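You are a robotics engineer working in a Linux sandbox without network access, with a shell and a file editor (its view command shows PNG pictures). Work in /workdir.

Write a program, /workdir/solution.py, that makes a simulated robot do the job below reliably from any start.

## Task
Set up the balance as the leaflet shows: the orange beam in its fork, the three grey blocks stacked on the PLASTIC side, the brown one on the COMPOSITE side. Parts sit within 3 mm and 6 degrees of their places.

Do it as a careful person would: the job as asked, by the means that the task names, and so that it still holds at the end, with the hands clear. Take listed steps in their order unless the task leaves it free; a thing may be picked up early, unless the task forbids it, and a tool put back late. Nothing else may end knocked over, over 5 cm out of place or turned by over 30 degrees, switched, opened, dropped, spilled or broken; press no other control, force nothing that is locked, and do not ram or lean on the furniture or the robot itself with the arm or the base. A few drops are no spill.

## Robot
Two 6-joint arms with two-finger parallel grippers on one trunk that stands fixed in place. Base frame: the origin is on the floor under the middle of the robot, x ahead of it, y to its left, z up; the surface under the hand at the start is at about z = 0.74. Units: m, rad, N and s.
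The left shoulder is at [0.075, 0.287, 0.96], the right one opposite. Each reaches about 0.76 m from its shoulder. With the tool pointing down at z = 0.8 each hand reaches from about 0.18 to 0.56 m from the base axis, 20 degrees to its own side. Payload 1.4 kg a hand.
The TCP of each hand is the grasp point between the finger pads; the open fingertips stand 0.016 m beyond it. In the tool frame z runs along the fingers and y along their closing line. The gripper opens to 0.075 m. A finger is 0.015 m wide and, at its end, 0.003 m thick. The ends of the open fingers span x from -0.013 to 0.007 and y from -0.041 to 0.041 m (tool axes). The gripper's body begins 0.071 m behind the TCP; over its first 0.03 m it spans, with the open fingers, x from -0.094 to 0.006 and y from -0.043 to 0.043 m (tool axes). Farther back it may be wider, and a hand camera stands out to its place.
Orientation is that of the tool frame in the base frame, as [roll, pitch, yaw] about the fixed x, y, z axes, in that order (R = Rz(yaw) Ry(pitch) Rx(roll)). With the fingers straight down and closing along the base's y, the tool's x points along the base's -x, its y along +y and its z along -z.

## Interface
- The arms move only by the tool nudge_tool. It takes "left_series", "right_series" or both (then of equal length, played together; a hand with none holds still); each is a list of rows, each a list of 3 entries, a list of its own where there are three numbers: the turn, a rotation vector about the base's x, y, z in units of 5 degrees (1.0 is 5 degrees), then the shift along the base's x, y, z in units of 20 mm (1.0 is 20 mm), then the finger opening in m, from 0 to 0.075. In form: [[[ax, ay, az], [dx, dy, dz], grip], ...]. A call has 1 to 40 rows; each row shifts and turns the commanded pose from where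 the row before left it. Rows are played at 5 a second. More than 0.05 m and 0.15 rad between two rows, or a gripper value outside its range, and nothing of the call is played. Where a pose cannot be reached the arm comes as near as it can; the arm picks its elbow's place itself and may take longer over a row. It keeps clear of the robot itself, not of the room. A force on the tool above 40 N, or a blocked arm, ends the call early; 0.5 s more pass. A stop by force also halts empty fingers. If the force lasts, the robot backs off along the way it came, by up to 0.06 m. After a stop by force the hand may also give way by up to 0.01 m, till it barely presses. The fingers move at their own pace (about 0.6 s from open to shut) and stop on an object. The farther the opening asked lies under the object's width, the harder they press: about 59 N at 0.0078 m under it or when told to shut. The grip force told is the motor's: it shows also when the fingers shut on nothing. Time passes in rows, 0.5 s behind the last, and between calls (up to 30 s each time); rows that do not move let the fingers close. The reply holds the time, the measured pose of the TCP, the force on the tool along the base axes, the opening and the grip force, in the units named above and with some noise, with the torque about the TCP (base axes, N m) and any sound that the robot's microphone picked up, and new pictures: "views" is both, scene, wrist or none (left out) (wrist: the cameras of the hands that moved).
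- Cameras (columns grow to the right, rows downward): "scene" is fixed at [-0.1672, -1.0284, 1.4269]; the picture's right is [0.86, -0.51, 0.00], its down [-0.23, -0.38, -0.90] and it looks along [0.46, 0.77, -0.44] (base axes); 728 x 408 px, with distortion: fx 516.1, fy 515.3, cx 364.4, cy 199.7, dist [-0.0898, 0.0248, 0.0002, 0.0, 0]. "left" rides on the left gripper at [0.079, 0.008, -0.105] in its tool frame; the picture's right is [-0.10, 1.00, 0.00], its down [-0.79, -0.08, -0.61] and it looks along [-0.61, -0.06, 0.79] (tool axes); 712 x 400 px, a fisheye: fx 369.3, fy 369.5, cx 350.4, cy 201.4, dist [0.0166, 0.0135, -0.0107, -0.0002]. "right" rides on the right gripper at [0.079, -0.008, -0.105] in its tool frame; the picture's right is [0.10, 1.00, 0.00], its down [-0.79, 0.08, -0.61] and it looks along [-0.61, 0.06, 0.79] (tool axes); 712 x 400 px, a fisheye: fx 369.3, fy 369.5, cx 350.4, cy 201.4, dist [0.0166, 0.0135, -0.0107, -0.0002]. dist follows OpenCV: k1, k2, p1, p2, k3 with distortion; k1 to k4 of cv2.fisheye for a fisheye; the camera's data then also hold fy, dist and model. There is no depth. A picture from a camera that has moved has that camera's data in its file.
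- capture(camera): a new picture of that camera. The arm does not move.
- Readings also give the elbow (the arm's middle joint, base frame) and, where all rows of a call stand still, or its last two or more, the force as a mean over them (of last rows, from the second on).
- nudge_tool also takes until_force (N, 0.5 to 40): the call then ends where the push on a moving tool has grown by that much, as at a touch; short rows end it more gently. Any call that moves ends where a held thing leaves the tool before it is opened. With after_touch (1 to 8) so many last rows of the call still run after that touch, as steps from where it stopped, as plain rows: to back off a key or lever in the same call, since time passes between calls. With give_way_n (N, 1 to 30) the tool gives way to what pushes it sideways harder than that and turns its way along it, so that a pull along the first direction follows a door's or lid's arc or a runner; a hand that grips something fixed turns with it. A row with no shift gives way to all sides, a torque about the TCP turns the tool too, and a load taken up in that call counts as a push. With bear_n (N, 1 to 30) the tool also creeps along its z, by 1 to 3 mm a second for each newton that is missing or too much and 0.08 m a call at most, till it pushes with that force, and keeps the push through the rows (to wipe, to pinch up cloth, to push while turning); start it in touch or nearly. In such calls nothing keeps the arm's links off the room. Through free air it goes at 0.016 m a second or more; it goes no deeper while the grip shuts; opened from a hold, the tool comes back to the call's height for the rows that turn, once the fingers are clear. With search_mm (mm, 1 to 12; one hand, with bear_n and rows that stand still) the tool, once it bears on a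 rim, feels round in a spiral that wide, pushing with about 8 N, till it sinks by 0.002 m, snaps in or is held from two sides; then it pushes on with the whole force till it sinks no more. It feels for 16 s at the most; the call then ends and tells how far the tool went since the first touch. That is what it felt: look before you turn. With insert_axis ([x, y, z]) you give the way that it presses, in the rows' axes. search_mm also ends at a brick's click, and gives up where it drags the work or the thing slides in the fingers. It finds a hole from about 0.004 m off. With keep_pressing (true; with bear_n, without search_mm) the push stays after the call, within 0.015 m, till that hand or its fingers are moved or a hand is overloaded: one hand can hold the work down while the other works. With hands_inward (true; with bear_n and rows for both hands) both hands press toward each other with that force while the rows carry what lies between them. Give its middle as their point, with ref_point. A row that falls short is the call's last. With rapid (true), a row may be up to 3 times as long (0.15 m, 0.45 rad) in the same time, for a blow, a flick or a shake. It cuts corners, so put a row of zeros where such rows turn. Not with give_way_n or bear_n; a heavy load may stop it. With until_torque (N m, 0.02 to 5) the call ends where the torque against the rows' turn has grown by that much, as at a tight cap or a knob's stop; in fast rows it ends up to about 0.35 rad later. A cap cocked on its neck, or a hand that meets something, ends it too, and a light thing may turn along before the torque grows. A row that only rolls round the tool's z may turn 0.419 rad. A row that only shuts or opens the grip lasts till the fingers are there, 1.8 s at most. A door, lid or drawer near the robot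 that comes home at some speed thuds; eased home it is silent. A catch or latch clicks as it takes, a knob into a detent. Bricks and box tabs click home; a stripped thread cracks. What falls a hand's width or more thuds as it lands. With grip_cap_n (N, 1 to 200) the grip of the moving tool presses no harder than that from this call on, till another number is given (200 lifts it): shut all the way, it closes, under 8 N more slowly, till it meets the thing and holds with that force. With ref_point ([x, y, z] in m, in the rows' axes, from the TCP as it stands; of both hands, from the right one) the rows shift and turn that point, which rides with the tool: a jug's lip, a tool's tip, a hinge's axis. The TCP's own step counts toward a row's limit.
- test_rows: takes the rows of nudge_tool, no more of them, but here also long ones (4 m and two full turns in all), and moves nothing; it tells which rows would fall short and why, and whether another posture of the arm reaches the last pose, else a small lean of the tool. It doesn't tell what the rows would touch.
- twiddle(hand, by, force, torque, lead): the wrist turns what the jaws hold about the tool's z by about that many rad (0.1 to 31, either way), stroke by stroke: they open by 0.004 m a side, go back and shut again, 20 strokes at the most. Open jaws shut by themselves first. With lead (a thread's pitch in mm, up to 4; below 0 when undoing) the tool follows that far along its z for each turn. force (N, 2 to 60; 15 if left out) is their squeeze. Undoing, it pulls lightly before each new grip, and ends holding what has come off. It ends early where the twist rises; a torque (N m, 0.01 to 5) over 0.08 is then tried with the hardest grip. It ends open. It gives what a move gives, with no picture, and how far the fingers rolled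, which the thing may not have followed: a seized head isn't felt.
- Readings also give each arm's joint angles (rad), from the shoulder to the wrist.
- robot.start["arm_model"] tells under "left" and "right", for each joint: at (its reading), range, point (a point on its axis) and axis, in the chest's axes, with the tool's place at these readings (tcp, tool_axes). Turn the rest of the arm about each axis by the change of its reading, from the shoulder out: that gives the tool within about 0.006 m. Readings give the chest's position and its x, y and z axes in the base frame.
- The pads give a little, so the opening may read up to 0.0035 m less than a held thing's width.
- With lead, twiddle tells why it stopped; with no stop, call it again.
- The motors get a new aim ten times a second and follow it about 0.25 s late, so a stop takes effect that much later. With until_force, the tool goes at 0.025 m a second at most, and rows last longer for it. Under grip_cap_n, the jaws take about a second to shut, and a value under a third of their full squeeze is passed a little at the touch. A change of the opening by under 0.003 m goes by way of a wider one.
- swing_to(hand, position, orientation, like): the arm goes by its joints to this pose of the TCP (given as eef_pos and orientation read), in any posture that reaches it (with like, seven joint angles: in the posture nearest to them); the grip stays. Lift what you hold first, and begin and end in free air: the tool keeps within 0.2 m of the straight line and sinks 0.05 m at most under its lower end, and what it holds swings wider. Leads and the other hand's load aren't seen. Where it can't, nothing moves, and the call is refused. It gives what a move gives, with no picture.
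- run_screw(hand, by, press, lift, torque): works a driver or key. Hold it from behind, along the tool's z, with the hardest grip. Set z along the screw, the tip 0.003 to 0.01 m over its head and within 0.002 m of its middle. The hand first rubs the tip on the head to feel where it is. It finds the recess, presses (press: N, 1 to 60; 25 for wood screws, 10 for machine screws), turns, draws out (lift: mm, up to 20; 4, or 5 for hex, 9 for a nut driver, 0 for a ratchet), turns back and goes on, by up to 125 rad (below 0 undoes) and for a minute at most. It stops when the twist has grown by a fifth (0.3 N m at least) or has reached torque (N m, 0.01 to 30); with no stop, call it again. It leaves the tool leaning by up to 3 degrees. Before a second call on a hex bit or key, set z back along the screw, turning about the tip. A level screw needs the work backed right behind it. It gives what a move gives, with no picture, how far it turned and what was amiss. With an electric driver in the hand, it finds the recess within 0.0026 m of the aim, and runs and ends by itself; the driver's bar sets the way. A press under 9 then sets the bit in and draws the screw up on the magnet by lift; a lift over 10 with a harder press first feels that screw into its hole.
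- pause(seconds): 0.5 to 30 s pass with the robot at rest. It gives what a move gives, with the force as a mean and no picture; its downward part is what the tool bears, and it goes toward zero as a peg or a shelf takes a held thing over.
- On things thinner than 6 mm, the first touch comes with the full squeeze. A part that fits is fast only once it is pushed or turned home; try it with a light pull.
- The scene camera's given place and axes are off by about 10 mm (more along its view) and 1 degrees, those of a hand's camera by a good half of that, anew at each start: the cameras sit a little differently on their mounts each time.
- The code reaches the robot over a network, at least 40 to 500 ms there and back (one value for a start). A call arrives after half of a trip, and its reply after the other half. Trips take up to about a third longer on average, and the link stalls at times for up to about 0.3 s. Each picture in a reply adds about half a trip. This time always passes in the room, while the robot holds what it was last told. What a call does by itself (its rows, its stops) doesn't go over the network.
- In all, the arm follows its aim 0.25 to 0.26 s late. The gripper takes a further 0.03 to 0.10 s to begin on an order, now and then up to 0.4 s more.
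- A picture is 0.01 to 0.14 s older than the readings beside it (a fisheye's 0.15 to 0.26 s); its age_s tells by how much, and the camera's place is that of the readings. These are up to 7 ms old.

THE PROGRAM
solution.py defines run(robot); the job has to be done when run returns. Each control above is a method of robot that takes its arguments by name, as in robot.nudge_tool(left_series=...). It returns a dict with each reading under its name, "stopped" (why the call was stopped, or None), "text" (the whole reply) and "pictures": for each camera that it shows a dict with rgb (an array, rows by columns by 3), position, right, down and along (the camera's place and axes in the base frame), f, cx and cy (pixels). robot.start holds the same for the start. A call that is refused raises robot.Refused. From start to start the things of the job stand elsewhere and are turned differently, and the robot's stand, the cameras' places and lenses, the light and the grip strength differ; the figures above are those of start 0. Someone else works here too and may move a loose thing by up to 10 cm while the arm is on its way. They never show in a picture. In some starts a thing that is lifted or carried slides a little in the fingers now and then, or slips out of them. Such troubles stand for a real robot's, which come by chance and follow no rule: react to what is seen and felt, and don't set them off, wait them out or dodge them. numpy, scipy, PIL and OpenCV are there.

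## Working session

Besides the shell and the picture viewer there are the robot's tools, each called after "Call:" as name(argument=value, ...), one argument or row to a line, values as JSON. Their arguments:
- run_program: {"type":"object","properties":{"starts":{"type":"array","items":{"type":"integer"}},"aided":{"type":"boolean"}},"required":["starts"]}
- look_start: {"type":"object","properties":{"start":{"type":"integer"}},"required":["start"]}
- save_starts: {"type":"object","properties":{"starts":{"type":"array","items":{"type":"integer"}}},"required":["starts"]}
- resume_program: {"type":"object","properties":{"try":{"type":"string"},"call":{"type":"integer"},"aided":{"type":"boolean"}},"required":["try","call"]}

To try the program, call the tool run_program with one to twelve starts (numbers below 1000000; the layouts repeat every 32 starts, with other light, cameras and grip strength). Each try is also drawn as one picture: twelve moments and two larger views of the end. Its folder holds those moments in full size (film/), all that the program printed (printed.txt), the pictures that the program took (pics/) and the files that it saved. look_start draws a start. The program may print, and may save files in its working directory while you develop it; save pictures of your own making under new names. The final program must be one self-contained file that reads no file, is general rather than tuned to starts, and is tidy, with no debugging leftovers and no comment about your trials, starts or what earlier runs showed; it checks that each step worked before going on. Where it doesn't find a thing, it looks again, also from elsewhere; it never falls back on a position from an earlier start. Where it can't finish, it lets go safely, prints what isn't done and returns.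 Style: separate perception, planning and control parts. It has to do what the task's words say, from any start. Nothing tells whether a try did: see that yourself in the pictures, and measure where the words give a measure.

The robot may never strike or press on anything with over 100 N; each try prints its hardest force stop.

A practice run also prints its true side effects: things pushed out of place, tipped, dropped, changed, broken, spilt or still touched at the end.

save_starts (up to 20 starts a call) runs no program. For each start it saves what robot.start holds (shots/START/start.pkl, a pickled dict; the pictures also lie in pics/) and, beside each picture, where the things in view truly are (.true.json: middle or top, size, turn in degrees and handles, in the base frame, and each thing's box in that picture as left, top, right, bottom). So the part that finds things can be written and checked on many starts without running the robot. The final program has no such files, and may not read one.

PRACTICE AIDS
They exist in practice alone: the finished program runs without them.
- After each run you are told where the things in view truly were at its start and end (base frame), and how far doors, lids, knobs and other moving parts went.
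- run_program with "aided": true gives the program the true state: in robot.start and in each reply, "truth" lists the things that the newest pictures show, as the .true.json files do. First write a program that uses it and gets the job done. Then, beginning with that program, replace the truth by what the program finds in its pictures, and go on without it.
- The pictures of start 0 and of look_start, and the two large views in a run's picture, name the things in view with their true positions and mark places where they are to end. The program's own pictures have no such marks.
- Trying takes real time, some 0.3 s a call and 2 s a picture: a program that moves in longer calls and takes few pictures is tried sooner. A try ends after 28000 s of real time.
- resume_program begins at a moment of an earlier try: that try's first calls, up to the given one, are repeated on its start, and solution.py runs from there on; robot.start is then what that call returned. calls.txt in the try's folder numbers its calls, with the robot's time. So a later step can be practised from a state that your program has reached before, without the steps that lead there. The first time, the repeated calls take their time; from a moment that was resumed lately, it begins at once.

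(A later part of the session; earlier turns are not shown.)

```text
truly, parts that move: vice jaw slides from 0 (shut) to 80 (open) mm: -0 at the start, -0 to -0 on the way, -0 at the end
 1.117, 1.534, 1.613, 0.197]
left_elbow: [0.1912, 0.2653, 1
far time_s: 43.5
left_eef_pos: [0.3966, 0.2197, 1.018]
left_orientation: [3.103, 0.056, 3.094]
left_wrist_force: [-2.4, -0.3, -0.8]
left_moment: [-0.05, 0.05, 0.01]
left_width: 0.0749
left_finger_force: 0.1
left_joint angles: [0.234, 0.445, 0.0, 1.115, 1.532, 1.62, 0.187]
left_elbow: [0.1916, 0.2686, 1.
far time_s: 45.9
left_eef_pos: [0.3967, 0.2198, 1.0181]
left_orientation: [3.103, 0.056, 3.094]
left_wrist_force: [-3.2, -1.4, -1.1]
left_moment: [-0.05, 0.07, -0.01]
left_width: 0.0749
left_finger_force: 0.0
left_joint angles: [0.234, 0.445, 0.0, 1.115, 1.532, 1.62, 0.187]
left_elbow: [0.1916, 0.2686, 
far time_s: 47.9
left_eef_pos: [0.3967, 0.2198, 1.0181]
left_orientation: [3.103, 0.056, 3.094]
left_wrist_force: [-2.2, -0.1, -1.0]
left_moment: [-0.04, 0.06, 0.0]
left_width: 0.0749
left_finger_force: 0.0
left_joint angles: [0.234, 0.445, 0.0, 1.115, 1.532, 1.62, 0.187]
left_elbow: [0.1916, 0.2686, 1.
far time_s: 49.9
left_eef_pos: [0.3968, 0.2199, 1.0181]
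left_orientation: [3.103, 0.056, 3.096]
left_wrist_force: [-2.1, -0.4, 0.1]
left_moment: [-0.02, 0.05, 0.01]
left_width: 0.0749
left_finger_force: 0.1
left_joint angles: [0.234, 0.447, 0.0, 1.115, 1.532, 1.62, 0.187]
left_elbow: [0.1916, 0.2686, 1.
far time_s: 51.9
left_eef_pos: [0.3969, 0.2199, 1.0182]
left_orientation: [3.103, 0.056, 3.096]
left_wrist_force: [-0.9, -0.1, -1.4]
left_moment: [-0.03, 0.01, 0.04]
left_width: 0.0749
left_finger_force: 0.0
left_joint angles: [0.234, 0.447, 0.0, 1.115, 1.532, 1.62, 0.187]
left_elbow: [0.1916, 0.2686, 1
far time_s: 57.3
left_eef_pos: [0.3971, 0.2201, 1.0182]
left_orientation: [3.103, 0.058, 3.096]
left_wrist_force: [-1.6, 0.7, -1.0]
left_mean force: [-1.85, 0.02, -1.19]
left_moment: [-0.05, 0.01, 0.04]
left_width: 0.0749
left_finger_force: 0.0
left_joint angles: [0.234, 0.447, 0.0, 1.114, 1.532, 1.62, 
far time_s: 60.9
left_eef_pos: [0.3976, 0.22, 1.0184]
left_orientation: [3.103, 0.058, 3.096]
left_wrist_force: [-1.1, -0.3, -0.9]
left_mean force: [-1.86, 0.02, -0.81]
left_moment: [-0.02, 0.04, 0.0]
left_width: 0.0749
left_finger_force: 0.0
left_joint angles: [0.232, 0.447, 0.0, 1.114, 1.532, 1.62, 0.
far time_s: 62.4
left_eef_pos: [0.3976, 0.22, 1.0184]
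left_orientation: [3.103, 0.058, 3.096]
left_wrist_force: [-1.7, 0.3, -1.3]
left_moment: [-0.05, 0.01, 0.01]
left_width: 0.0749
left_finger_force: 0.2
left_joint angles: [0.232, 0.447, 0.0, 1.114, 1.532, 1.62, 0.187]
left_elbow: [0.1916, 0.2686, 1.20

start 28: the program ran to its end; ended at 52 s after 41 calls; force stops 0; side effects: none; picture: runs/011_start28/film.png
truly, at the start (base frame, m): orange beam middle [0.493, 0.301, 0.781], turned 15.0 degrees; plastic block middle [0.404, -0.154, 0.75], turned -113.0 degrees; plastic block middle [0.461, -0.521, 0.75], turned -130.0 degrees; plastic block middle [0.384, 0.046, 0.75], turned 4.0 degrees; composite block middle [0.466, -0.41, 0.75], turned -7.0 degrees; balance stand middle [0.527, -0.01, 0.796], turned -90.0 degrees; balance leaflet middle [0.646, -0.395, 0.873], turned -90.0 degrees
truly, at the end (base frame, m): orange beam middle [0.493, 0.301, 0.781], turned 15.0 degrees; plastic block middle [0.404, -0.154, 0.75], turned -113.0 degrees; plastic block middle [0.461, -0.521, 0.75], turned -130.0 degrees; plastic block middle [0.384, 0.046, 0.75], turned 4.0 degrees; composite block middle [0.466, -0.41, 0.75], turned -7.0 degrees; balance stand middle [0.527, -0.01, 0.796], turned -90.0 degrees; balance leaflet middle [0.646, -0.395, 0.873], turned -90.0 degrees
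truly, parts that move: vice jaw slides from 0 (shut) to 80 (open) mm: -0 at the start, -0 to -0 on the way, -0 at the end
.0, 1.218, 1.525, 1.709, 0.195]
left_elbow: [0.1712, 0.306,
far time_s: 41.7
left_eef_pos: [0.3828, 0.3323, 1.0264]
left_orientation: [3.016, 0.071, -2.892]
left_wrist_force: [1.3, -0.7, 0.3]
left_moment: [-0.08, -0.05, -0.09]
left_width: 0.0752
left_finger_force: 0.0
left_joint angles: [-0.056, 0.353, 0.0, 1.218, 1.525, 1.709, 0.195]
left_elbow: [0.1712, 0.306,
far time_s: 42.9
left_eef_pos: [0.3828, 0.3323, 1.0264]
left_orientation: [3.016, 0.071, -2.892]
left_wrist_force: [1.9, -0.2, 0.8]
left_moment: [-0.05, -0.03, -0.07]
left_width: 0.0752
left_finger_force: 0.1
left_joint angles: [-0.056, 0.353, 0.0, 1.218, 1.525, 1.709, 0.195]
left_elbow: [0.1712, 0.306,
far time_s: 44.0
left_eef_pos: [0.3827, 0.3323, 1.0264]
left_orientation: [3.016, 0.071, -2.892]
left_wrist_force: [1.7, 0.6, -0.3]
left_moment: [-0.04, -0.04, -0.06]
left_width: 0.0752
left_finger_force: 0.0
left_joint angles: [-0.056, 0.353, 0.0, 1.218, 1.525, 1.709, 0.195]
left_elbow: [0.1712, 0.306,
far time_s: 46.5
left_eef_pos: [0.3827, 0.3324, 1.0265]
left_orientation: [3.016, 0.071, -2.892]
left_wrist_force: [2.2, 0.4, 0.5]
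left_moment: [-0.06, 0.0, -0.03]
left_width: 0.0752
left_finger_force: 0.1
left_joint angles: [-0.056, 0.353, 0.0, 1.218, 1.525, 1.709, 0.195]
left_elbow: [0.1712, 0.306, 1.
far time_s: 47.6
left_eef_pos: [0.3827, 0.3324, 1.0265]
left_orientation: [3.016, 0.071, -2.892]
left_wrist_force: [2.8, -0.3, 1.0]
left_moment: [-0.05, -0.08, -0.04]
left_width: 0.0752
left_finger_force: 0.0
left_joint angles: [-0.056, 0.351, 0.0, 1.218, 1.525, 1.709, 0.195]
left_elbow: [0.1712, 0.306,
far time_s: 49.2
left_eef_pos: [0.3826, 0.3324, 1.0265]
left_orientation: [3.016, 0.071, -2.892]
left_wrist_force: [1.6, -0.2, -0.5]
left_moment: [-0.05, -0.02, -0.02]
left_width: 0.0752
left_finger_force: 0.1
left_joint angles: [-0.056, 0.351, 0.0, 1.218, 1.525, 1.709, 0.195]
left_elbow: [0.1712, 0.306
far time_s: 50.5
left_eef_pos: [0.3826, 0.3324, 1.0266]
left_orientation: [3.016, 0.071, -2.892]
left_wrist_force: [2.3, -0.8, -0.1]
left_moment: [-0.05, -0.05, -0.04]
left_width: 0.0752
left_finger_force: 0.0
left_joint angles: [-0.056, 0.351, 0.0, 1.218, 1.525, 1.709, 0.195]
left_elbow: [0.1712, 0.306
far time_s: 51.7
left_eef_pos: [0.3826, 0.3324, 1.0266]
left_orientation: [3.016, 0.071, -2.892]
left_wrist_force: [1.3, -0.8, 0.1]
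left_moment: [-0.06, -0.03, -0.06]
left_width: 0.0752
left_finger_force: 0.0
left_joint angles: [-0.056, 0.351, 0.0, 1.218, 1.525, 1.709, 0.195]
left_elbow: [0.1712, 0.306,

start 31: the program ran to its end; ended at 62 s after 39 calls; force stops 0; side effects: none; picture: runs/011_start31/film.png
truly, at the start (base frame, m): orange beam middle [0.619, 0.286, 0.781], turned 121.0 degrees; plastic block middle [0.437, -0.243, 0.75], turned -18.0 degrees; plastic block middle [0.516, -0.556, 0.75], turned 1.0 degrees; plastic block middle [0.435, -0.103, 0.75], turned 179.0 degrees; composite block middle [0.454, -0.366, 0.75], turned 21.0 degrees; vice jaw middle [0.183, -0.83, 0.95], slid to -0.0 (shut 0.0, open 0.08); vice screw bar middle [0.108, -0.83, 0.926], turned to -0.0 degrees (shut 0.0, open 200.0); balance stand middle [0.577, -0.06, 0.796], turned -90.0 degrees
truly, at the end (base frame, m): orange beam middle [0.619, 0.286, 0.781], turned 121.0 degrees; plastic block middle [0.437, -0.243, 0.75], turned -18.0 degrees; plastic block middle [0.516, -0.556, 0.75], turned 1.0 degrees; plastic block middle [0.435, -0.103, 0.75], turned 179.0 degrees; composite block middle [0.454, -0.366, 0.75], turned 21.0 degrees; balance stand middle [0.577, -0.06, 0.796], turned -90.0 degrees; balance leaflet middle [0.687, -0.447, 0.873], turned -90.0 degrees
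truly, parts that move: vice jaw slides from 0 (shut) to 80 (open) mm: -0 at the start, -0 to -0 on the way, -0 at the end; vice screw bar turns from 0 (shut) to 200 (open) degrees: -0 at the start, -0 to -0 on the way, -0 at the end
1.107, 1.532, 1.611, 0.197]
left_elbow: [0.1925, 0.2699, 1.
far time_s: 36.9
left_eef_pos: [0.3995, 0.2215, 1.0183]
left_orientation: [3.112, 0.057, 3.117]
left_wrist_force: [-1.0, -0.5, 0.7]
left_moment: [-0.05, 0.03, 0.01]
left_width: 0.0753
left_finger_force: 0.0
left_joint angles: [0.222, 0.452, 0.0, 1.107, 1.532, 1.611, 0.197]
left_elbow: [0.1925, 0.2699, 1
far time_s: 42.2
left_eef_pos: [0.3996, 0.2217, 1.0183]
left_orientation: [3.112, 0.057, 3.117]
left_wrist_force: [-0.4, -1.9, -0.3]
left_mean force: [-0.43, -0.18, -0.49]
left_moment: [-0.03, 0.01, 0.03]
left_width: 0.0753
left_finger_force: 0.1
left_joint angles: [0.222, 0.452, 0.0, 1.107, 1.532, 1.61
far time_s: 45.4
left_eef_pos: [0.3998, 0.2218, 1.0183]
left_orientation: [3.11, 0.057, 3.117]
left_wrist_force: [-2.6, -0.5, -0.9]
left_mean force: [-2.91, -0.33, -1.89]
left_moment: [-0.08, -0.01, 0.05]
left_width: 0.0753
left_finger_force: 0.1
left_joint angles: [0.222, 0.452, 0.0, 1.105, 1.532, 1.61
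far time_s: 49.7
left_eef_pos: [0.4, 0.2219, 1.0183]
left_orientation: [3.11, 0.059, 3.117]
left_wrist_force: [-2.6, -0.2, -1.5]
left_mean force: [-2.29, 0.11, -1.6]
left_moment: [-0.05, 0.01, 0.02]
left_width: 0.0753
left_finger_force: 0.1
left_joint angles: [0.222, 0.452, 0.0, 1.105, 1.532, 1.613, 0.1
far time_s: 52.6
left_eef_pos: [0.4001, 0.222, 1.0184]
left_orientation: [3.11, 0.059, 3.119]
left_wrist_force: [-2.9, 0.5, -2.0]
left_mean force: [-2.73, 0.21, -1.74]
left_moment: [-0.05, 0.04, 0.03]
left_width: 0.0753
left_finger_force: 0.1
left_joint angles: [0.22, 0.452, 0.0, 1.105, 1.532, 1.613, 0.
far time_s: 58.8
left_eef_pos: [0.4001, 0.222, 1.0184]
left_orientation: [3.108, 0.059, 3.117]
left_wrist_force: [-0.8, -0.8, -0.2]
left_mean force: [-0.23, -0.11, 0.11]
left_moment: [-0.05, -0.02, 0.0]
left_width: 0.0753
left_finger_force: 0.0
left_joint angles: [0.222, 0.452, 0.0, 1.105, 1.532, 1.614,
far time_s: 60.4
left_eef_pos: [0.4001, 0.222, 1.0184]
left_orientation: [3.108, 0.059, 3.117]
left_wrist_force: [0.1, -0.5, 0.4]
left_moment: [-0.02, 0.01, -0.03]
left_width: 0.0753
left_finger_force: 0.1
left_joint angles: [0.222, 0.452, 0.0, 1.105, 1.532, 1.614, 0.197]
left_elbow: [0.1925, 0.2711, 1.
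far time_s: 61.9
left_eef_pos: [0.4001, 0.222, 1.0184]
left_orientation: [3.108, 0.059, 3.117]
left_wrist_force: [0.1, -0.3, 0.3]
left_moment: [-0.04, 0.03, -0.03]
left_width: 0.0753
left_finger_force: 0.1
left_joint angles: [0.222, 0.452, 0.0, 1.105, 1.532, 1.614, 0.197]
left_elbow: [0.1925, 0.2711, 1.
```

```bash
cd /workdir && ls -la . src dev && cat src/a_geometry.py src/b_shapes.py
```

```text
.:
total 56
drwxr-xr-x  8 agent agent  4096 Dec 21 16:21 .
drwxr-xr-x 22 root  root   4096 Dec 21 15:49 ..
drwxr-xr-x  2 agent agent  4096 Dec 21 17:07 dev
drwxr-xr-x  2 agent agent  4096 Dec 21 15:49 pics
drwxr-xr-x 35 agent agent  4096 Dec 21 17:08 runs
drwxr-xr-x 34 agent agent  4096 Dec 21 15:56 shots
-rw-r--r--  1 agent agent 16601 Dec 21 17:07 solution.py
drwxr-xr-x  2 agent agent  4096 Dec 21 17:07 src
drwxr-xr-x  3 agent agent  4096 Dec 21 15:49 start0
-rw-r--r--  1 agent agent  1002 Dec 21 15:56 tab.py

dev:
total 720
drwxr-xr-x 2 agent agent   4096 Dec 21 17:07 .
drwxr-xr-x 8 agent agent   4096 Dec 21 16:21 ..
-rw-r--r-- 1 agent agent   4721 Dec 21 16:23 ba.py
-rw-r--r-- 1 agent agent 573996 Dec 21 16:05 c1.pkl
-rw-r--r-- 1 agent agent   1357 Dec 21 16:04 c1.py
-rw-r--r-- 1 agent agent   1315 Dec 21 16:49 c10.py
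-rw-r--r-- 1 agent agent    852 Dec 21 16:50 c11.py
-rw-r--r-- 1 agent agent    744 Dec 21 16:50 c12.py
-rw-r--r-- 1 agent agent    440 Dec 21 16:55 c13.py
-rw-r--r-- 1 agent agent   1084 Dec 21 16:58 c14.py
-rw-r--r-- 1 agent agent   1840 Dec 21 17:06 c15.py
-rw-r--r-- 1 agent agent   2226 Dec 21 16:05 c2.py
-rw-r--r-- 1 agent agent   1436 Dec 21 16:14 c3.py
-rw-r--r-- 1 agent agent    582 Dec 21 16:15 c4.py
-rw-r--r-- 1 agent agent   1233 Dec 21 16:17 c5.py
-rw-r--r-- 1 agent agent   1249 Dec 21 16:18 c6.py
-rw-r--r-- 1 agent agent    531 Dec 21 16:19 c7.py
-rw-r--r-- 1 agent agent   1067 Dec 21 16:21 c8.py
-rw-r--r-- 1 agent agent   4998 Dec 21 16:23 c9.pkl
-rw-r--r-- 1 agent agent   1249 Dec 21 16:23 c9.py
-rw-r--r-- 1 agent agent   1416 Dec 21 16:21 dbg.py
-rw-r--r-- 1 agent agent   1199 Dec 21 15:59 ex1.py
-rw-r--r-- 1 agent agent    703 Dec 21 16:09 ex2.py
-rw-r--r-- 1 agent agent   1644 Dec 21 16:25 ex3.py
-rw-r--r-- 1 agent agent   1178 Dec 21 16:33 ex4.py
-rw-r--r-- 1 agent agent   1197 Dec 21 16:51 ex5.py
-rw-r--r-- 1 agent agent   1032 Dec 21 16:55 ex6.py
-rw-r--r-- 1 agent agent   2161 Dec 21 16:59 ex7.py
-rw-r--r-- 1 agent agent   3018 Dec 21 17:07 ex8.py
-rw-r--r-- 1 agent agent   1298 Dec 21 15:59 ex_common.py
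-rw-r--r-- 1 agent agent    431 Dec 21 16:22 fing.pkl
-rw-r--r-- 1 agent agent   6724 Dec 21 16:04 fit0.py
-rw-r--r-- 1 agent agent   1824 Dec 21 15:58 kin.py
-rw-r--r-- 1 agent agent    877 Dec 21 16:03 mont.py
-rw-r--r-- 1 agent agent    783 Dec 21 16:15 plot.py
-rw-r--r-- 1 agent agent    781 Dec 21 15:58 t1.py
-rw-r--r-- 1 agent agent    713 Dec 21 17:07 t2.py

src:
total 40
drwxr-xr-x 2 agent agent 4096 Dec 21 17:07 .
drwxr-xr-x 8 agent agent 4096 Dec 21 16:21 ..
-rw-r--r-- 1 agent agent 5734 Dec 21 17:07 a_geometry.py
-rw-r--r-- 1 agent agent 3187 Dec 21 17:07 b_shapes.py
-rw-r--r-- 1 agent agent 8266 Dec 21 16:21 c_camera.py
-rw-r--r-- 1 agent agent 4662 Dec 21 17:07 e_arm.py
"""Sets up the balance: the beam in its fork, the brown block on the COMPOSITE tray, three grey ones on the PLASTIC tray."""
import functools
import itertools

import cv2
import numpy as np
from scipy.spatial.transform import Rotation

# ======================================================================================================================
# Geometry. Poses are 4 x 4 matrices in metres; shapes are written down in millimetres.
# ======================================================================================================================

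MM = 1e-3
DEG = np.pi / 180


def turn(vector):
    return cv2.Rodrigues(np.asarray(vector, float))[0]


def turn_vector(matrix):
    return Rotation.from_matrix(matrix[:3, :3]).as_rotvec()


def pose(position=(0, 0, 0), rotation=None):
    result = np.eye(4)
    result[:3, 3] = position
    if rotation is not None:
        result[:3, :3] = rotation
    return result


def flat_pose(x, y, z, yaw):
    return pose((x, y, z), turn((0, 0, yaw)))


def inverse(p):
    return pose(-p[:3, :3].T @ p[:3, 3], p[:3, :3].T)


def apply(p, points):
    return points @ p[:3, :3].T + p[:3, 3]


def shifted(p, offset):
    return pose(p[:3, 3] + offset, p[:3, :3])


def stepped(p, twist):
    """The pose shifted and turned along its own axes."""
    return p @ pose(twist[:3], turn(twist[3:]))


def twist_between(start, end):
    """The inverse of stepped."""
    change = inverse(start) @ end
    return np.r_[change[:3, 3], turn_vector(change)]


def blend(start, end, share):
    return stepped(start, share * twist_between(start, end))


def yaw_of(p):
    return np.arctan2(p[1, 0], p[0, 0])


def distance(a, b):
    return np.linalg.norm(a[:3, 3] - b[:3, 3])


def unit(vectors):
    return vectors / (np.linalg.norm(vectors, axis=-1, keepdims=True) + 1e-12)


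def wrapped(angles):
    return (angles + np.pi) % (2 * np.pi) - np.pi


def tool_pose(position, heading=0.0, lean=0.0):
    """The fingers point down, then lean toward the heading; the camera trails behind them."""
    return pose(position, turn((0, 0, heading)) @ turn((0, -lean, 0)) @ np.diag([-1.0, 1.0, -1.0]))


def spread(shift_mm, turn_deg):
    """Standard deviations of a pose along and about its own axes."""
    return np.r_[np.broadcast_to(shift_mm, 3) * MM, np.broadcast_to(turn_deg, 3) * DEG]


class Solid:
    """A convex solid between two polygons. `look` tells how its edges show in a picture, None if they are not used."""

    def __init__(self, lower, upper, look):
        n = len(lower)
        self.look = look
        self.corners = np.vstack([lower, upper]) * MM
        faces = [[i, (i + 1) % n, (i + 1) % n + n, i + n] for i in range(n)] + [list(range(n)), list(range(n, 2 * n))]
        normals, offsets = [], []
        for face in faces:
            ring = self.corners[face]
            normal = unit(np.cross(ring, np.roll(ring, 1, 0)).sum(0))
            normal *= np.sign(normal @ (ring.mean(0) - self.corners.mean(0)))
            normals.append(normal)
            offsets.append(normal @ ring.mean(0))
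        self.normals, self.offsets = np.array(normals), np.array(offsets)
        self.edges = [edge for i in range(n) for j in [(i + 1) % n]
                      for edge in ((i, j, i, n), (i + n, j + n, i, n + 1), (j, j + n, i, j))]

    def gap(self, points):
        """How far the points lie outside (below zero: inside)."""
        return (points @ self.normals.T - self.offsets).max(1)

    def hides(self, eye, points, margin):
        """Whether the solid, grown by the margin, cuts the lines from the eye to the points."""
        rate = (points - eye) @ self.normals.T
        share = (self.offsets + margin - self.normals @ eye) / np.where(rate == 0, 1e-12, rate)
        return np.where(rate < 0, share, 0).max(1) < np.minimum(np.where(rate < 0, 1, share).min(1), 1)


def prism(polygon, axis, low, high, look=None):
    return Solid(np.insert(np.array(polygon, float), axis, low, 1), np.insert(np.array(polygon, float), axis, high, 1), look)


def rectangle(xs, ys):
    return [(xs[0], ys[0]), (xs[1], ys[0]), (xs[1], ys[1]), (xs[0], ys[1])]


def box(xs, ys, zs, look=None):
    return prism(rectangle(xs, ys), 2, *zs, look)


def circle(x, y, radius):
    return [(x + radius * np.cos(a), y + radius * np.sin(a)) for a in np.arange(10) * np.pi / 5]


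class Shape:
    """Solids, with points spaced along the outer edges of their union."""

    def __init__(self, solids, spacing=2.5 * MM):
        self.solids = solids
        rows = []
        for solid in solids:
            for i, j, a, b in solid.edges:
                span = solid.corners[j] - solid.corners[i]
                count = max(1, int(np.linalg.norm(span) / spacing))
                rows += [(solid.corners[i] + span * (k + 0.5) / count, unit(span), solid.normals[a], solid.normals[b],
                          solid.look or "") for k in range(count)]
        points, along, face_a, face_b, look = (np.array(column) for column in zip(*rows))
        outer = np.all([self.gap(points + 0.1 * MM * way) > 0
                        for way in (face_a + face_b, face_a - face_b, face_b - face_a)], 0)
        self.points, self.along, self.face_a, self.face_b, self.look = (
            column[outer] for column in (points, along, face_a, face_b, look))
        self.corners = np.vstack([solid.corners for solid in solids])

    def gap(self, points):
        return np.min([solid.gap(points) for solid in self.solids], 0)

    def hides(self, eye, points, margin, look=None):
        hidden = np.zeros(len(points), bool)
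        for solid in self.solids:
            if look in (None, solid.look):
                hidden |= solid.hides(eye, points, margin)
        return hidden


# ======================================================================================================================
# The shapes of the parts and of a hand
# ======================================================================================================================

TABLE = 0.74                          # height of the table top
BLOCK_SIZE = np.array([90, 45, 20])
TRAY_ARM = 125                        # from the beam's middle to a tray's
TRAY_FLOOR, TRAY_RIM = 3.0, 9.7       # heights over the beam's underside
PIN_HEIGHT = 72.0                     # of the pin's axis over the beam's underside
SEAT_HEIGHT = 98.2                    # of the seated pin's axis over the table
FULL_TILT = 4.4 * DEG                 # of the beam when a tray rests on its bumper
FULL_OPENING = 75 * MM


def block_shape():
    return Shape([box(*np.outer(BLOCK_SIZE, (-0.5, 0.5)), "block")])


def beam_shape():
    """x runs along the beam and y along its pin; the origin is the middle of its underside."""
    solids = [box((-86.4, 86.4), (-4.7, 4.7), (61, 82.1), "orange"), prism(circle(0, PIN_HEIGHT, 4), 1, -21, 21)]
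    for end in (1, -1):
        solids += [box((end * 75, end * 86.4), (-4.6, 4.6), (2.8, 61), "orange"),
                   box((end * 74.7, end * 98.6), (-12, 12), (0, 2.8), "orange"),
                   box((end * 98.6, end * 151.5), (-48.9, 48.9), (0, TRAY_RIM), "orange")]
    return Shape(solids)


def stand_shape():
    """x runs from PLASTIC to COMPOSITE and the labels lie at -y; the origin is on the table under the fork."""
    solids = [box((-160, 160), (-54.5, 54.5), (3.4, 10.6), "dark")]
    for side in (1, -1):
        solids += [prism([(-26.1, 10.6), (26.1, 10.6), (14, 94.2), (-14, 94.2)], 1, side * 8.1, side * 16, "steel"),
                   prism(circle(side * 125.6, 0, 8.2), 2, 10.6, 16.5, "dark"),
                   box((side * 32.6, side * 96.1), (-51.1, -34.5), (10.6, 10.9), "label")]
        solids += [prism([(way * x, z) for x, z in ((4.75, 94.2), (14, 94.2), (13.8, 112), (9.7, 112), (4.75, 102.7))],
                         1, side * 8.1, side * 16, "steel") for way in (1, -1)]
    return Shape(solids)


def leaflet_shape():
    """A card that leans back toward +y; the origin is the middle of its lower edge."""
    return Shape([prism([(0, 0), (124, 265), (126, 264), (2, 0)], 0, -210, 210, "page")], 8 * MM)


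@functools.lru_cache(16)
def hand_shape(opening_mm):
    """The gripper in its tool frame, with the fingers so far apart."""
    sections = [(16, -3.5, 5.5, 0, 3), (-9.75, -28.6, 4.9, 0.7, 7.9), (-35, -55.1, 5.1, 3.3, 18.2), (-52, -65, 5.6, 0, 24.6)]
    solids = [box((-85, 6), (-43, 43), (-90, -69))]
    for side in (1, -1):
        rings = [[(x, side * (opening_mm / 2 + y), z) for x, y in rectangle((front, back), (inner, outer))]
                 for z, front, back, inner, outer in sections]
        solids += [Solid(lower, upper, "dark") for lower, upper in zip(rings, rings[1:])]
        solids.append(box((-94, 7), (side * opening_mm / 2, side * (opening_mm / 2 + 25)), (-69, -52)))
    return Shape(solids)


BLOCK, BEAM, STAND, LEAFLET = block_shape(), beam_shape(), stand_shape(), leaflet_shape()
```

```bash
cd /workdir && cat src/c_camera.py src/e_arm.py
```

```text
# ======================================================================================================================
# Perception: fitting the known shapes to the edges in a hand camera's picture
# ======================================================================================================================

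class View:
    """A fisheye picture with its lens model and the colour channels in which edges are sought."""

    def __init__(self, picture):
        self.focal = np.array([picture["f"], picture["fy"]])
        self.centre = np.array([picture["cx"], picture["cy"]])
        self.lens = np.array(picture["dist"])
        self.rgb = cv2.GaussianBlur(picture["rgb"].astype(np.float32), (0, 0), 0.7)
        self.size = np.array(self.rgb.shape[1::-1])
        self.rgb *= 160 / max(np.percentile(self.rgb, 85), 30)

    def _stretch(self, angle):
        square = np.minimum(angle ** 2, 2.0)
        return 1 + square * np.polyval(self.lens[::-1], square)

    def project(self, points):
        radius = np.hypot(points[..., 0], points[..., 1]) + 1e-12
        angle = np.arctan2(radius, points[..., 2])
        return points[..., :2] * (angle * self._stretch(angle) / radius)[..., None] * self.focal + self.centre

    def rays(self, pixels):
        flat = (pixels - self.centre) / self.focal
        angle = bent = np.linalg.norm(flat, axis=-1)
        for _ in range(6):
            angle = bent / self._stretch(angle)
        return np.concatenate([unit(flat) * np.sin(angle)[..., None], np.cos(angle)[..., None]], -1)

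    def contains(self, pixels, border=4):
        return ((pixels > border) & (pixels < self.size - 1 - border)).all(-1)

    def colours(self, pixels):
        pixels = pixels.astype(np.float32)
        return cv2.remap(self.rgb, pixels[..., 0], pixels[..., 1], cv2.INTER_LINEAR, borderMode=cv2.BORDER_REPLICATE)


class Body:
    """A shape at a pose, with how sure that pose is. A body with no spread is not moved by a fit."""

    def __init__(self, shape, at, spread=None, carried=False, margin=1.0 * MM):
        self.shape, self.pose, self.prior, self.spread = shape, at, at, spread
        self.carried = carried  # its pose is given in the camera's frame
        self.margin = margin    # edges that pass this near its outline count as hidden
        self.seen = 0           # edge points in view after a fit
        self.match = 0.0        # the share of those that lie on an edge of the picture

    def in_camera(self, camera):
        return self.pose if self.carried else inverse(camera) @ self.pose


# The mix of red, green and blue that rises from the inside of an outline to its outside.
EDGE_MIX = {"orange": (-0.3, 0.5, 0.5), "dark": (0.4, 0.4, 0.2), "label": (-0.3, -0.4, -0.3)}


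def visible_edges(view, body, bodies, camera):
    """The body's edge points that the picture should show, with their pixels and outward directions."""
    shape, at = body.shape, body.in_camera(camera)
    eye = inverse(at)[:3, 3]
    sight = unit(eye - shape.points)
    facing = np.array([(sight * shape.face_a).sum(1), (sight * shape.face_b).sum(1)])
    outline = facing.min(0) < 0
    crease = (facing.min(0) > 0.12) & (shape.look == "block")
    usable = (shape.look != "") & (facing.max(0) > 0) & (outline | crease) & (np.abs((sight * shape.along).sum(1)) < 0.97)
    index = np.flatnonzero(usable & view.contains(view.project(apply(at, shape.points))))
    index = index[~shape.hides(eye, shape.points[index], -0.2 * MM)]
    for other in bodies:
        if other is not body and len(index):
            into_other = inverse(other.in_camera(camera))
            margin = other.margin if other.carried or body.carried else -0.2 * MM
            index = index[~other.shape.hides(into_other[:3, 3], apply(into_other @ at, shape.points[index]), margin)]
    points = shape.points[index]
    outward = unit(np.cross(shape.along[index], sight[index]))
    outward *= np.sign((outward * (shape.face_a + shape.face_b)[index]).sum(1))[:, None]
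    against_itself = shape.hides(eye, eye + 3 * (points + 1.0 * MM * outward - eye), 0, look="orange")
    index, points, outward = index[~against_itself], points[~against_itself], outward[~against_itself]
    pixels = view.project(apply(at, points))
    tangent = unit(view.project(apply(at, points + 0.1 * MM * shape.along[index])) - pixels)
    normal = tangent[:, ::-1] * (-1, 1)
    normal *= np.sign((normal * (view.project(apply(at, points + 0.1 * MM * outward)) - pixels)).sum(1))[:, None]
    return index, pixels, normal


def find_edges(view, looks, pixels, normals, reach):
    """Searches along each normal for the picture's edge: how far off it lies, and how much it counts."""
    offsets = np.arange(-reach - 1, reach + 1.01, 0.5)
    line = pixels[:, None] + offsets[None, :, None] * normals[:, None]
    profile = np.mean([view.colours(line + k * normals[:, None, ::-1] * (-1, 1)) for k in (-1, 0, 1)], 0)
    slope = (profile[:, 3:] - profile[:, :-3]) / 1.5
    rise = np.sqrt(slope.mean(2) ** 2 + 2 * (slope[..., 0] - slope[..., 2]) ** 2)
    for look, mix in EDGE_MIX.items():
        rise[looks == look] = slope[looks == look] @ np.float32(mix)
    offsets = (offsets[3:] + offsets[:-3]) / 2
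    middle = rise[:, 1:-1]
    peak = (middle > rise[:, :-2]) & (middle >= rise[:, 2:]) & (middle > 1.5)
    merit = np.where(peak, np.sqrt(np.clip(middle, 0, 25)) * np.exp(-0.5 * (offsets[1:-1] / (0.6 * reach)) ** 2), 0)
    best, rows = merit.argmax(1) + 1, np.arange(len(pixels))
    before, top, after = rise[rows, best - 1], rise[rows, best], rise[rows, best + 1]
    found = offsets[best] + 0.25 * np.clip((before - after) / np.minimum(before - 2 * top + after, -1e-6), -1, 1)
    return found, np.where(merit.max(1) > 0, np.clip(top / 8, 0, 1), 0)


def fit(view, camera, bodies, reaches):
    """Moves the camera (a Body without a shape) and the bodies till their edges lie on the picture's."""
    free = [item for item in [camera] + bodies if item.spread is not None]
    slots = {id(item): slice(6 * k, 6 * k + 6) for k, item in enumerate(free)}
    stiffness = np.concatenate([item.spread ** -2.0 for item in free])
    for reach in reaches:
        matches = []
        for body in bodies:
            body.seen, body.match = 0, 0.0
            if body.carried and body.spread is None:
                continue
            index, pixels, normals = visible_edges(view, body, bodies, camera.pose)
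            if len(index):
                found, weights = find_edges(view, body.shape.look[index], pixels, normals, reach)
                matches.append((body, body.shape.points[index], pixels + found[:, None] * normals, normals, weights))
        for _ in range(4):
            hessian = np.diag(stiffness)
            gradient = stiffness * np.concatenate([twist_between(item.prior, item.pose) for item in free])
            for body, points, targets, normals, weights in matches:
                at = body.in_camera(camera.pose)
                placed = apply(at, points)
                pixels = view.project(placed)
                miss = ((pixels - targets) * normals).sum(1)
                pull = np.stack([((view.project(placed + 1e-5 * axis) - pixels) * normals).sum(1) / 1e-5
                                 for axis in np.eye(3)], 1)
                jacobian = np.zeros((len(points), len(stiffness)))
                if id(body) in slots:
                    own = pull @ at[:3, :3]
                    jacobian[:, slots[id(body)]] = np.c_[own, np.cross(points, own)]
                if id(camera) in slots and not body.carried:
                    jacobian[:, slots[id(camera)]] = -np.c_[pull, np.cross(placed, pull)]
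                trust = weights / (1 + (miss / (0.25 * reach)) ** 2) / max(1.0, 0.25 * reach) ** 2
                hessian += jacobian.T @ (jacobian * trust[:, None])
                gradient += jacobian.T @ (trust * miss)
                body.seen, body.match = len(points), np.mean((weights > 0) & (np.abs(miss) < 1.0))
            change = -np.linalg.solve(hessian, gradient)
            for item in free:
                item.pose = stepped(item.pose, change[slots[id(item)]])
    covariance = np.linalg.inv(hessian)
    for item in free:
        item.covariance = covariance[slots[id(item)], slots[id(item)]]


# ======================================================================================================================
# Kinematics: where the joints put the tool, and where it truly is
# ======================================================================================================================

JOINTS = [0, 1, 3, 4, 5, 6]  # the entries of a reading that belong to real joints


class Arm:
    """The kinematics of one arm. Its methods take many postures or poses at once."""

    def __init__(self, start, side):
        model = start["arm_model"][side]
        chest = pose(start["chest position"], np.array(start["chest axes"]).T)
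        self.rest, self.range = np.array(model["at"])[JOINTS], np.array(model["range"])[JOINTS]
        self.points = apply(chest, np.array(model["point"])[JOINTS])
        self.axes = unit(np.array(model["axis"])[JOINTS] @ chest[:3, :3].T)
        self.tool = chest @ pose(model["tcp"], Rotation.from_matrix(np.array(model["tool_axes"]).T).as_matrix())
        wrist = self.points[5] + self.axes[5] * (self.axes[5] @ (self.points[4] - self.points[5]))
        self.wrist = apply(inverse(self.tool), wrist)
        links = np.diff([*self.points[:4], wrist], axis=0)
        self.links = np.linalg.norm(np.cross(links, self.axes[1]), axis=1)
        self.links[0] = np.hypot(*links[0, :2])
        self.rest_angles = self._angles(self.tool[None])[0]
        nudged = self._angles(self.chain(self.rest + 0.01 * np.eye(6))[0])
        self.joints_per_angle = np.linalg.inv(np.round(wrapped(nudged - self.rest_angles) / 0.01))

    def chain(self, joints):
        """The tool's poses, and the points and axes of the joints."""
        frames = np.tile(np.eye(4), (len(joints), 1, 1))
        points, axes = [], []
        for point, axis, angle in zip(self.points, self.axes, (joints - self.rest).T):
            points.append(frames[:, :3, :3] @ point + frames[:, :3, 3])
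            axes.append(frames[:, :3, :3] @ axis)
            step = np.tile(np.eye(4), (len(joints), 1, 1))
            step[:, :3, :3] = Rotation.from_rotvec(np.outer(angle, axis)).as_matrix()
            step[:, :3, 3] = point - step[:, :3, :3] @ point
            frames = frames @ step
        return frames @ self.tool, np.stack(points, 1), np.stack(axes, 1)

    def _angles(self, tools):
        """The arm's heading, the angles of its three links in their plane, and the tool's swing and roll."""
        wrist = tools[:, :3, :3] @ self.wrist + tools[:, :3, 3] - (*self.points[0, :2], self.points[1, 2])
        outward = unit(wrist * (1, 1, 0))
        across = np.cross((0, 0, 1), outward)
        fingers = tools[:, :3, 2]
        last = np.angle((fingers * outward).sum(1) + 1j * fingers[:, 2])
        shoulder, upper, fore, short = self.links
        span = (wrist * outward).sum(1) - shoulder + 1j * wrist[:, 2] - short * np.exp(1j * last)
        cosine = (upper ** 2 + np.abs(span) ** 2 - fore ** 2) / (2 * upper * np.abs(span))
        first = np.angle(span) + np.arccos(np.where(np.abs(cosine) < 1, cosine, np.nan))
        second = np.angle(span - upper * np.exp(1j * first))
        swing = np.arcsin(np.clip((fingers * across).sum(1), -1, 1))
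        roll = np.arctan2((tools[:, :3, 0] * across).sum(1), (tools[:, :3, 1] * across).sum(1))
        return np.c_[np.arctan2(outward[:, 1], outward[:, 0]), first, second - first, last - second, swing, roll]

    def solve(self, tools):
        """The joints for the poses, and how far (rad) each posture is from a limit or a straight elbow (below 0: out)."""
        angles = self._angles(np.asarray(tools))
        joints = self.rest + wrapped(angles - self.rest_angles) @ self.joints_per_angle
        room = np.c_[joints - self.range[:, 0], self.range[:, 1] - joints, np.abs(angles[:, 2]) - 0.4].min(1)
        return joints, np.nan_to_num(room, nan=-1.0)

    def error_modes(self, joints):
        """Twists of the tool, of likely size, by which it may differ from its reading: joint offsets, sag, mounting."""
        tool, points, axes = (item[0] for item in self.chain(joints[None]))
        jacobian = np.vstack([(np.cross(axes, tool[:3, 3] - points) @ tool[:3, :3]).T, (axes @ tool[:3, :3]).T])
        weights = ((1, points[1:3].mean(0), 13), (2, points[2:4].mean(0), 10), (3, points[4], 4),
                   (5, apply(tool, np.array([-0.04, 0, -0.1])), 7))
        load = sum((np.cross(centre - points, (0, 0, -newtons)) * axes).sum(1) * (np.arange(6) <= last_joint)
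                   for last_joint, centre, newtons in weights)
        return np.hstack([jacobian * 2 * DEG, jacobian * load * (0, 0.003, 0.003, 0.01, 0.01, 0.01), np.diag(spread(3, 1.5))])
```

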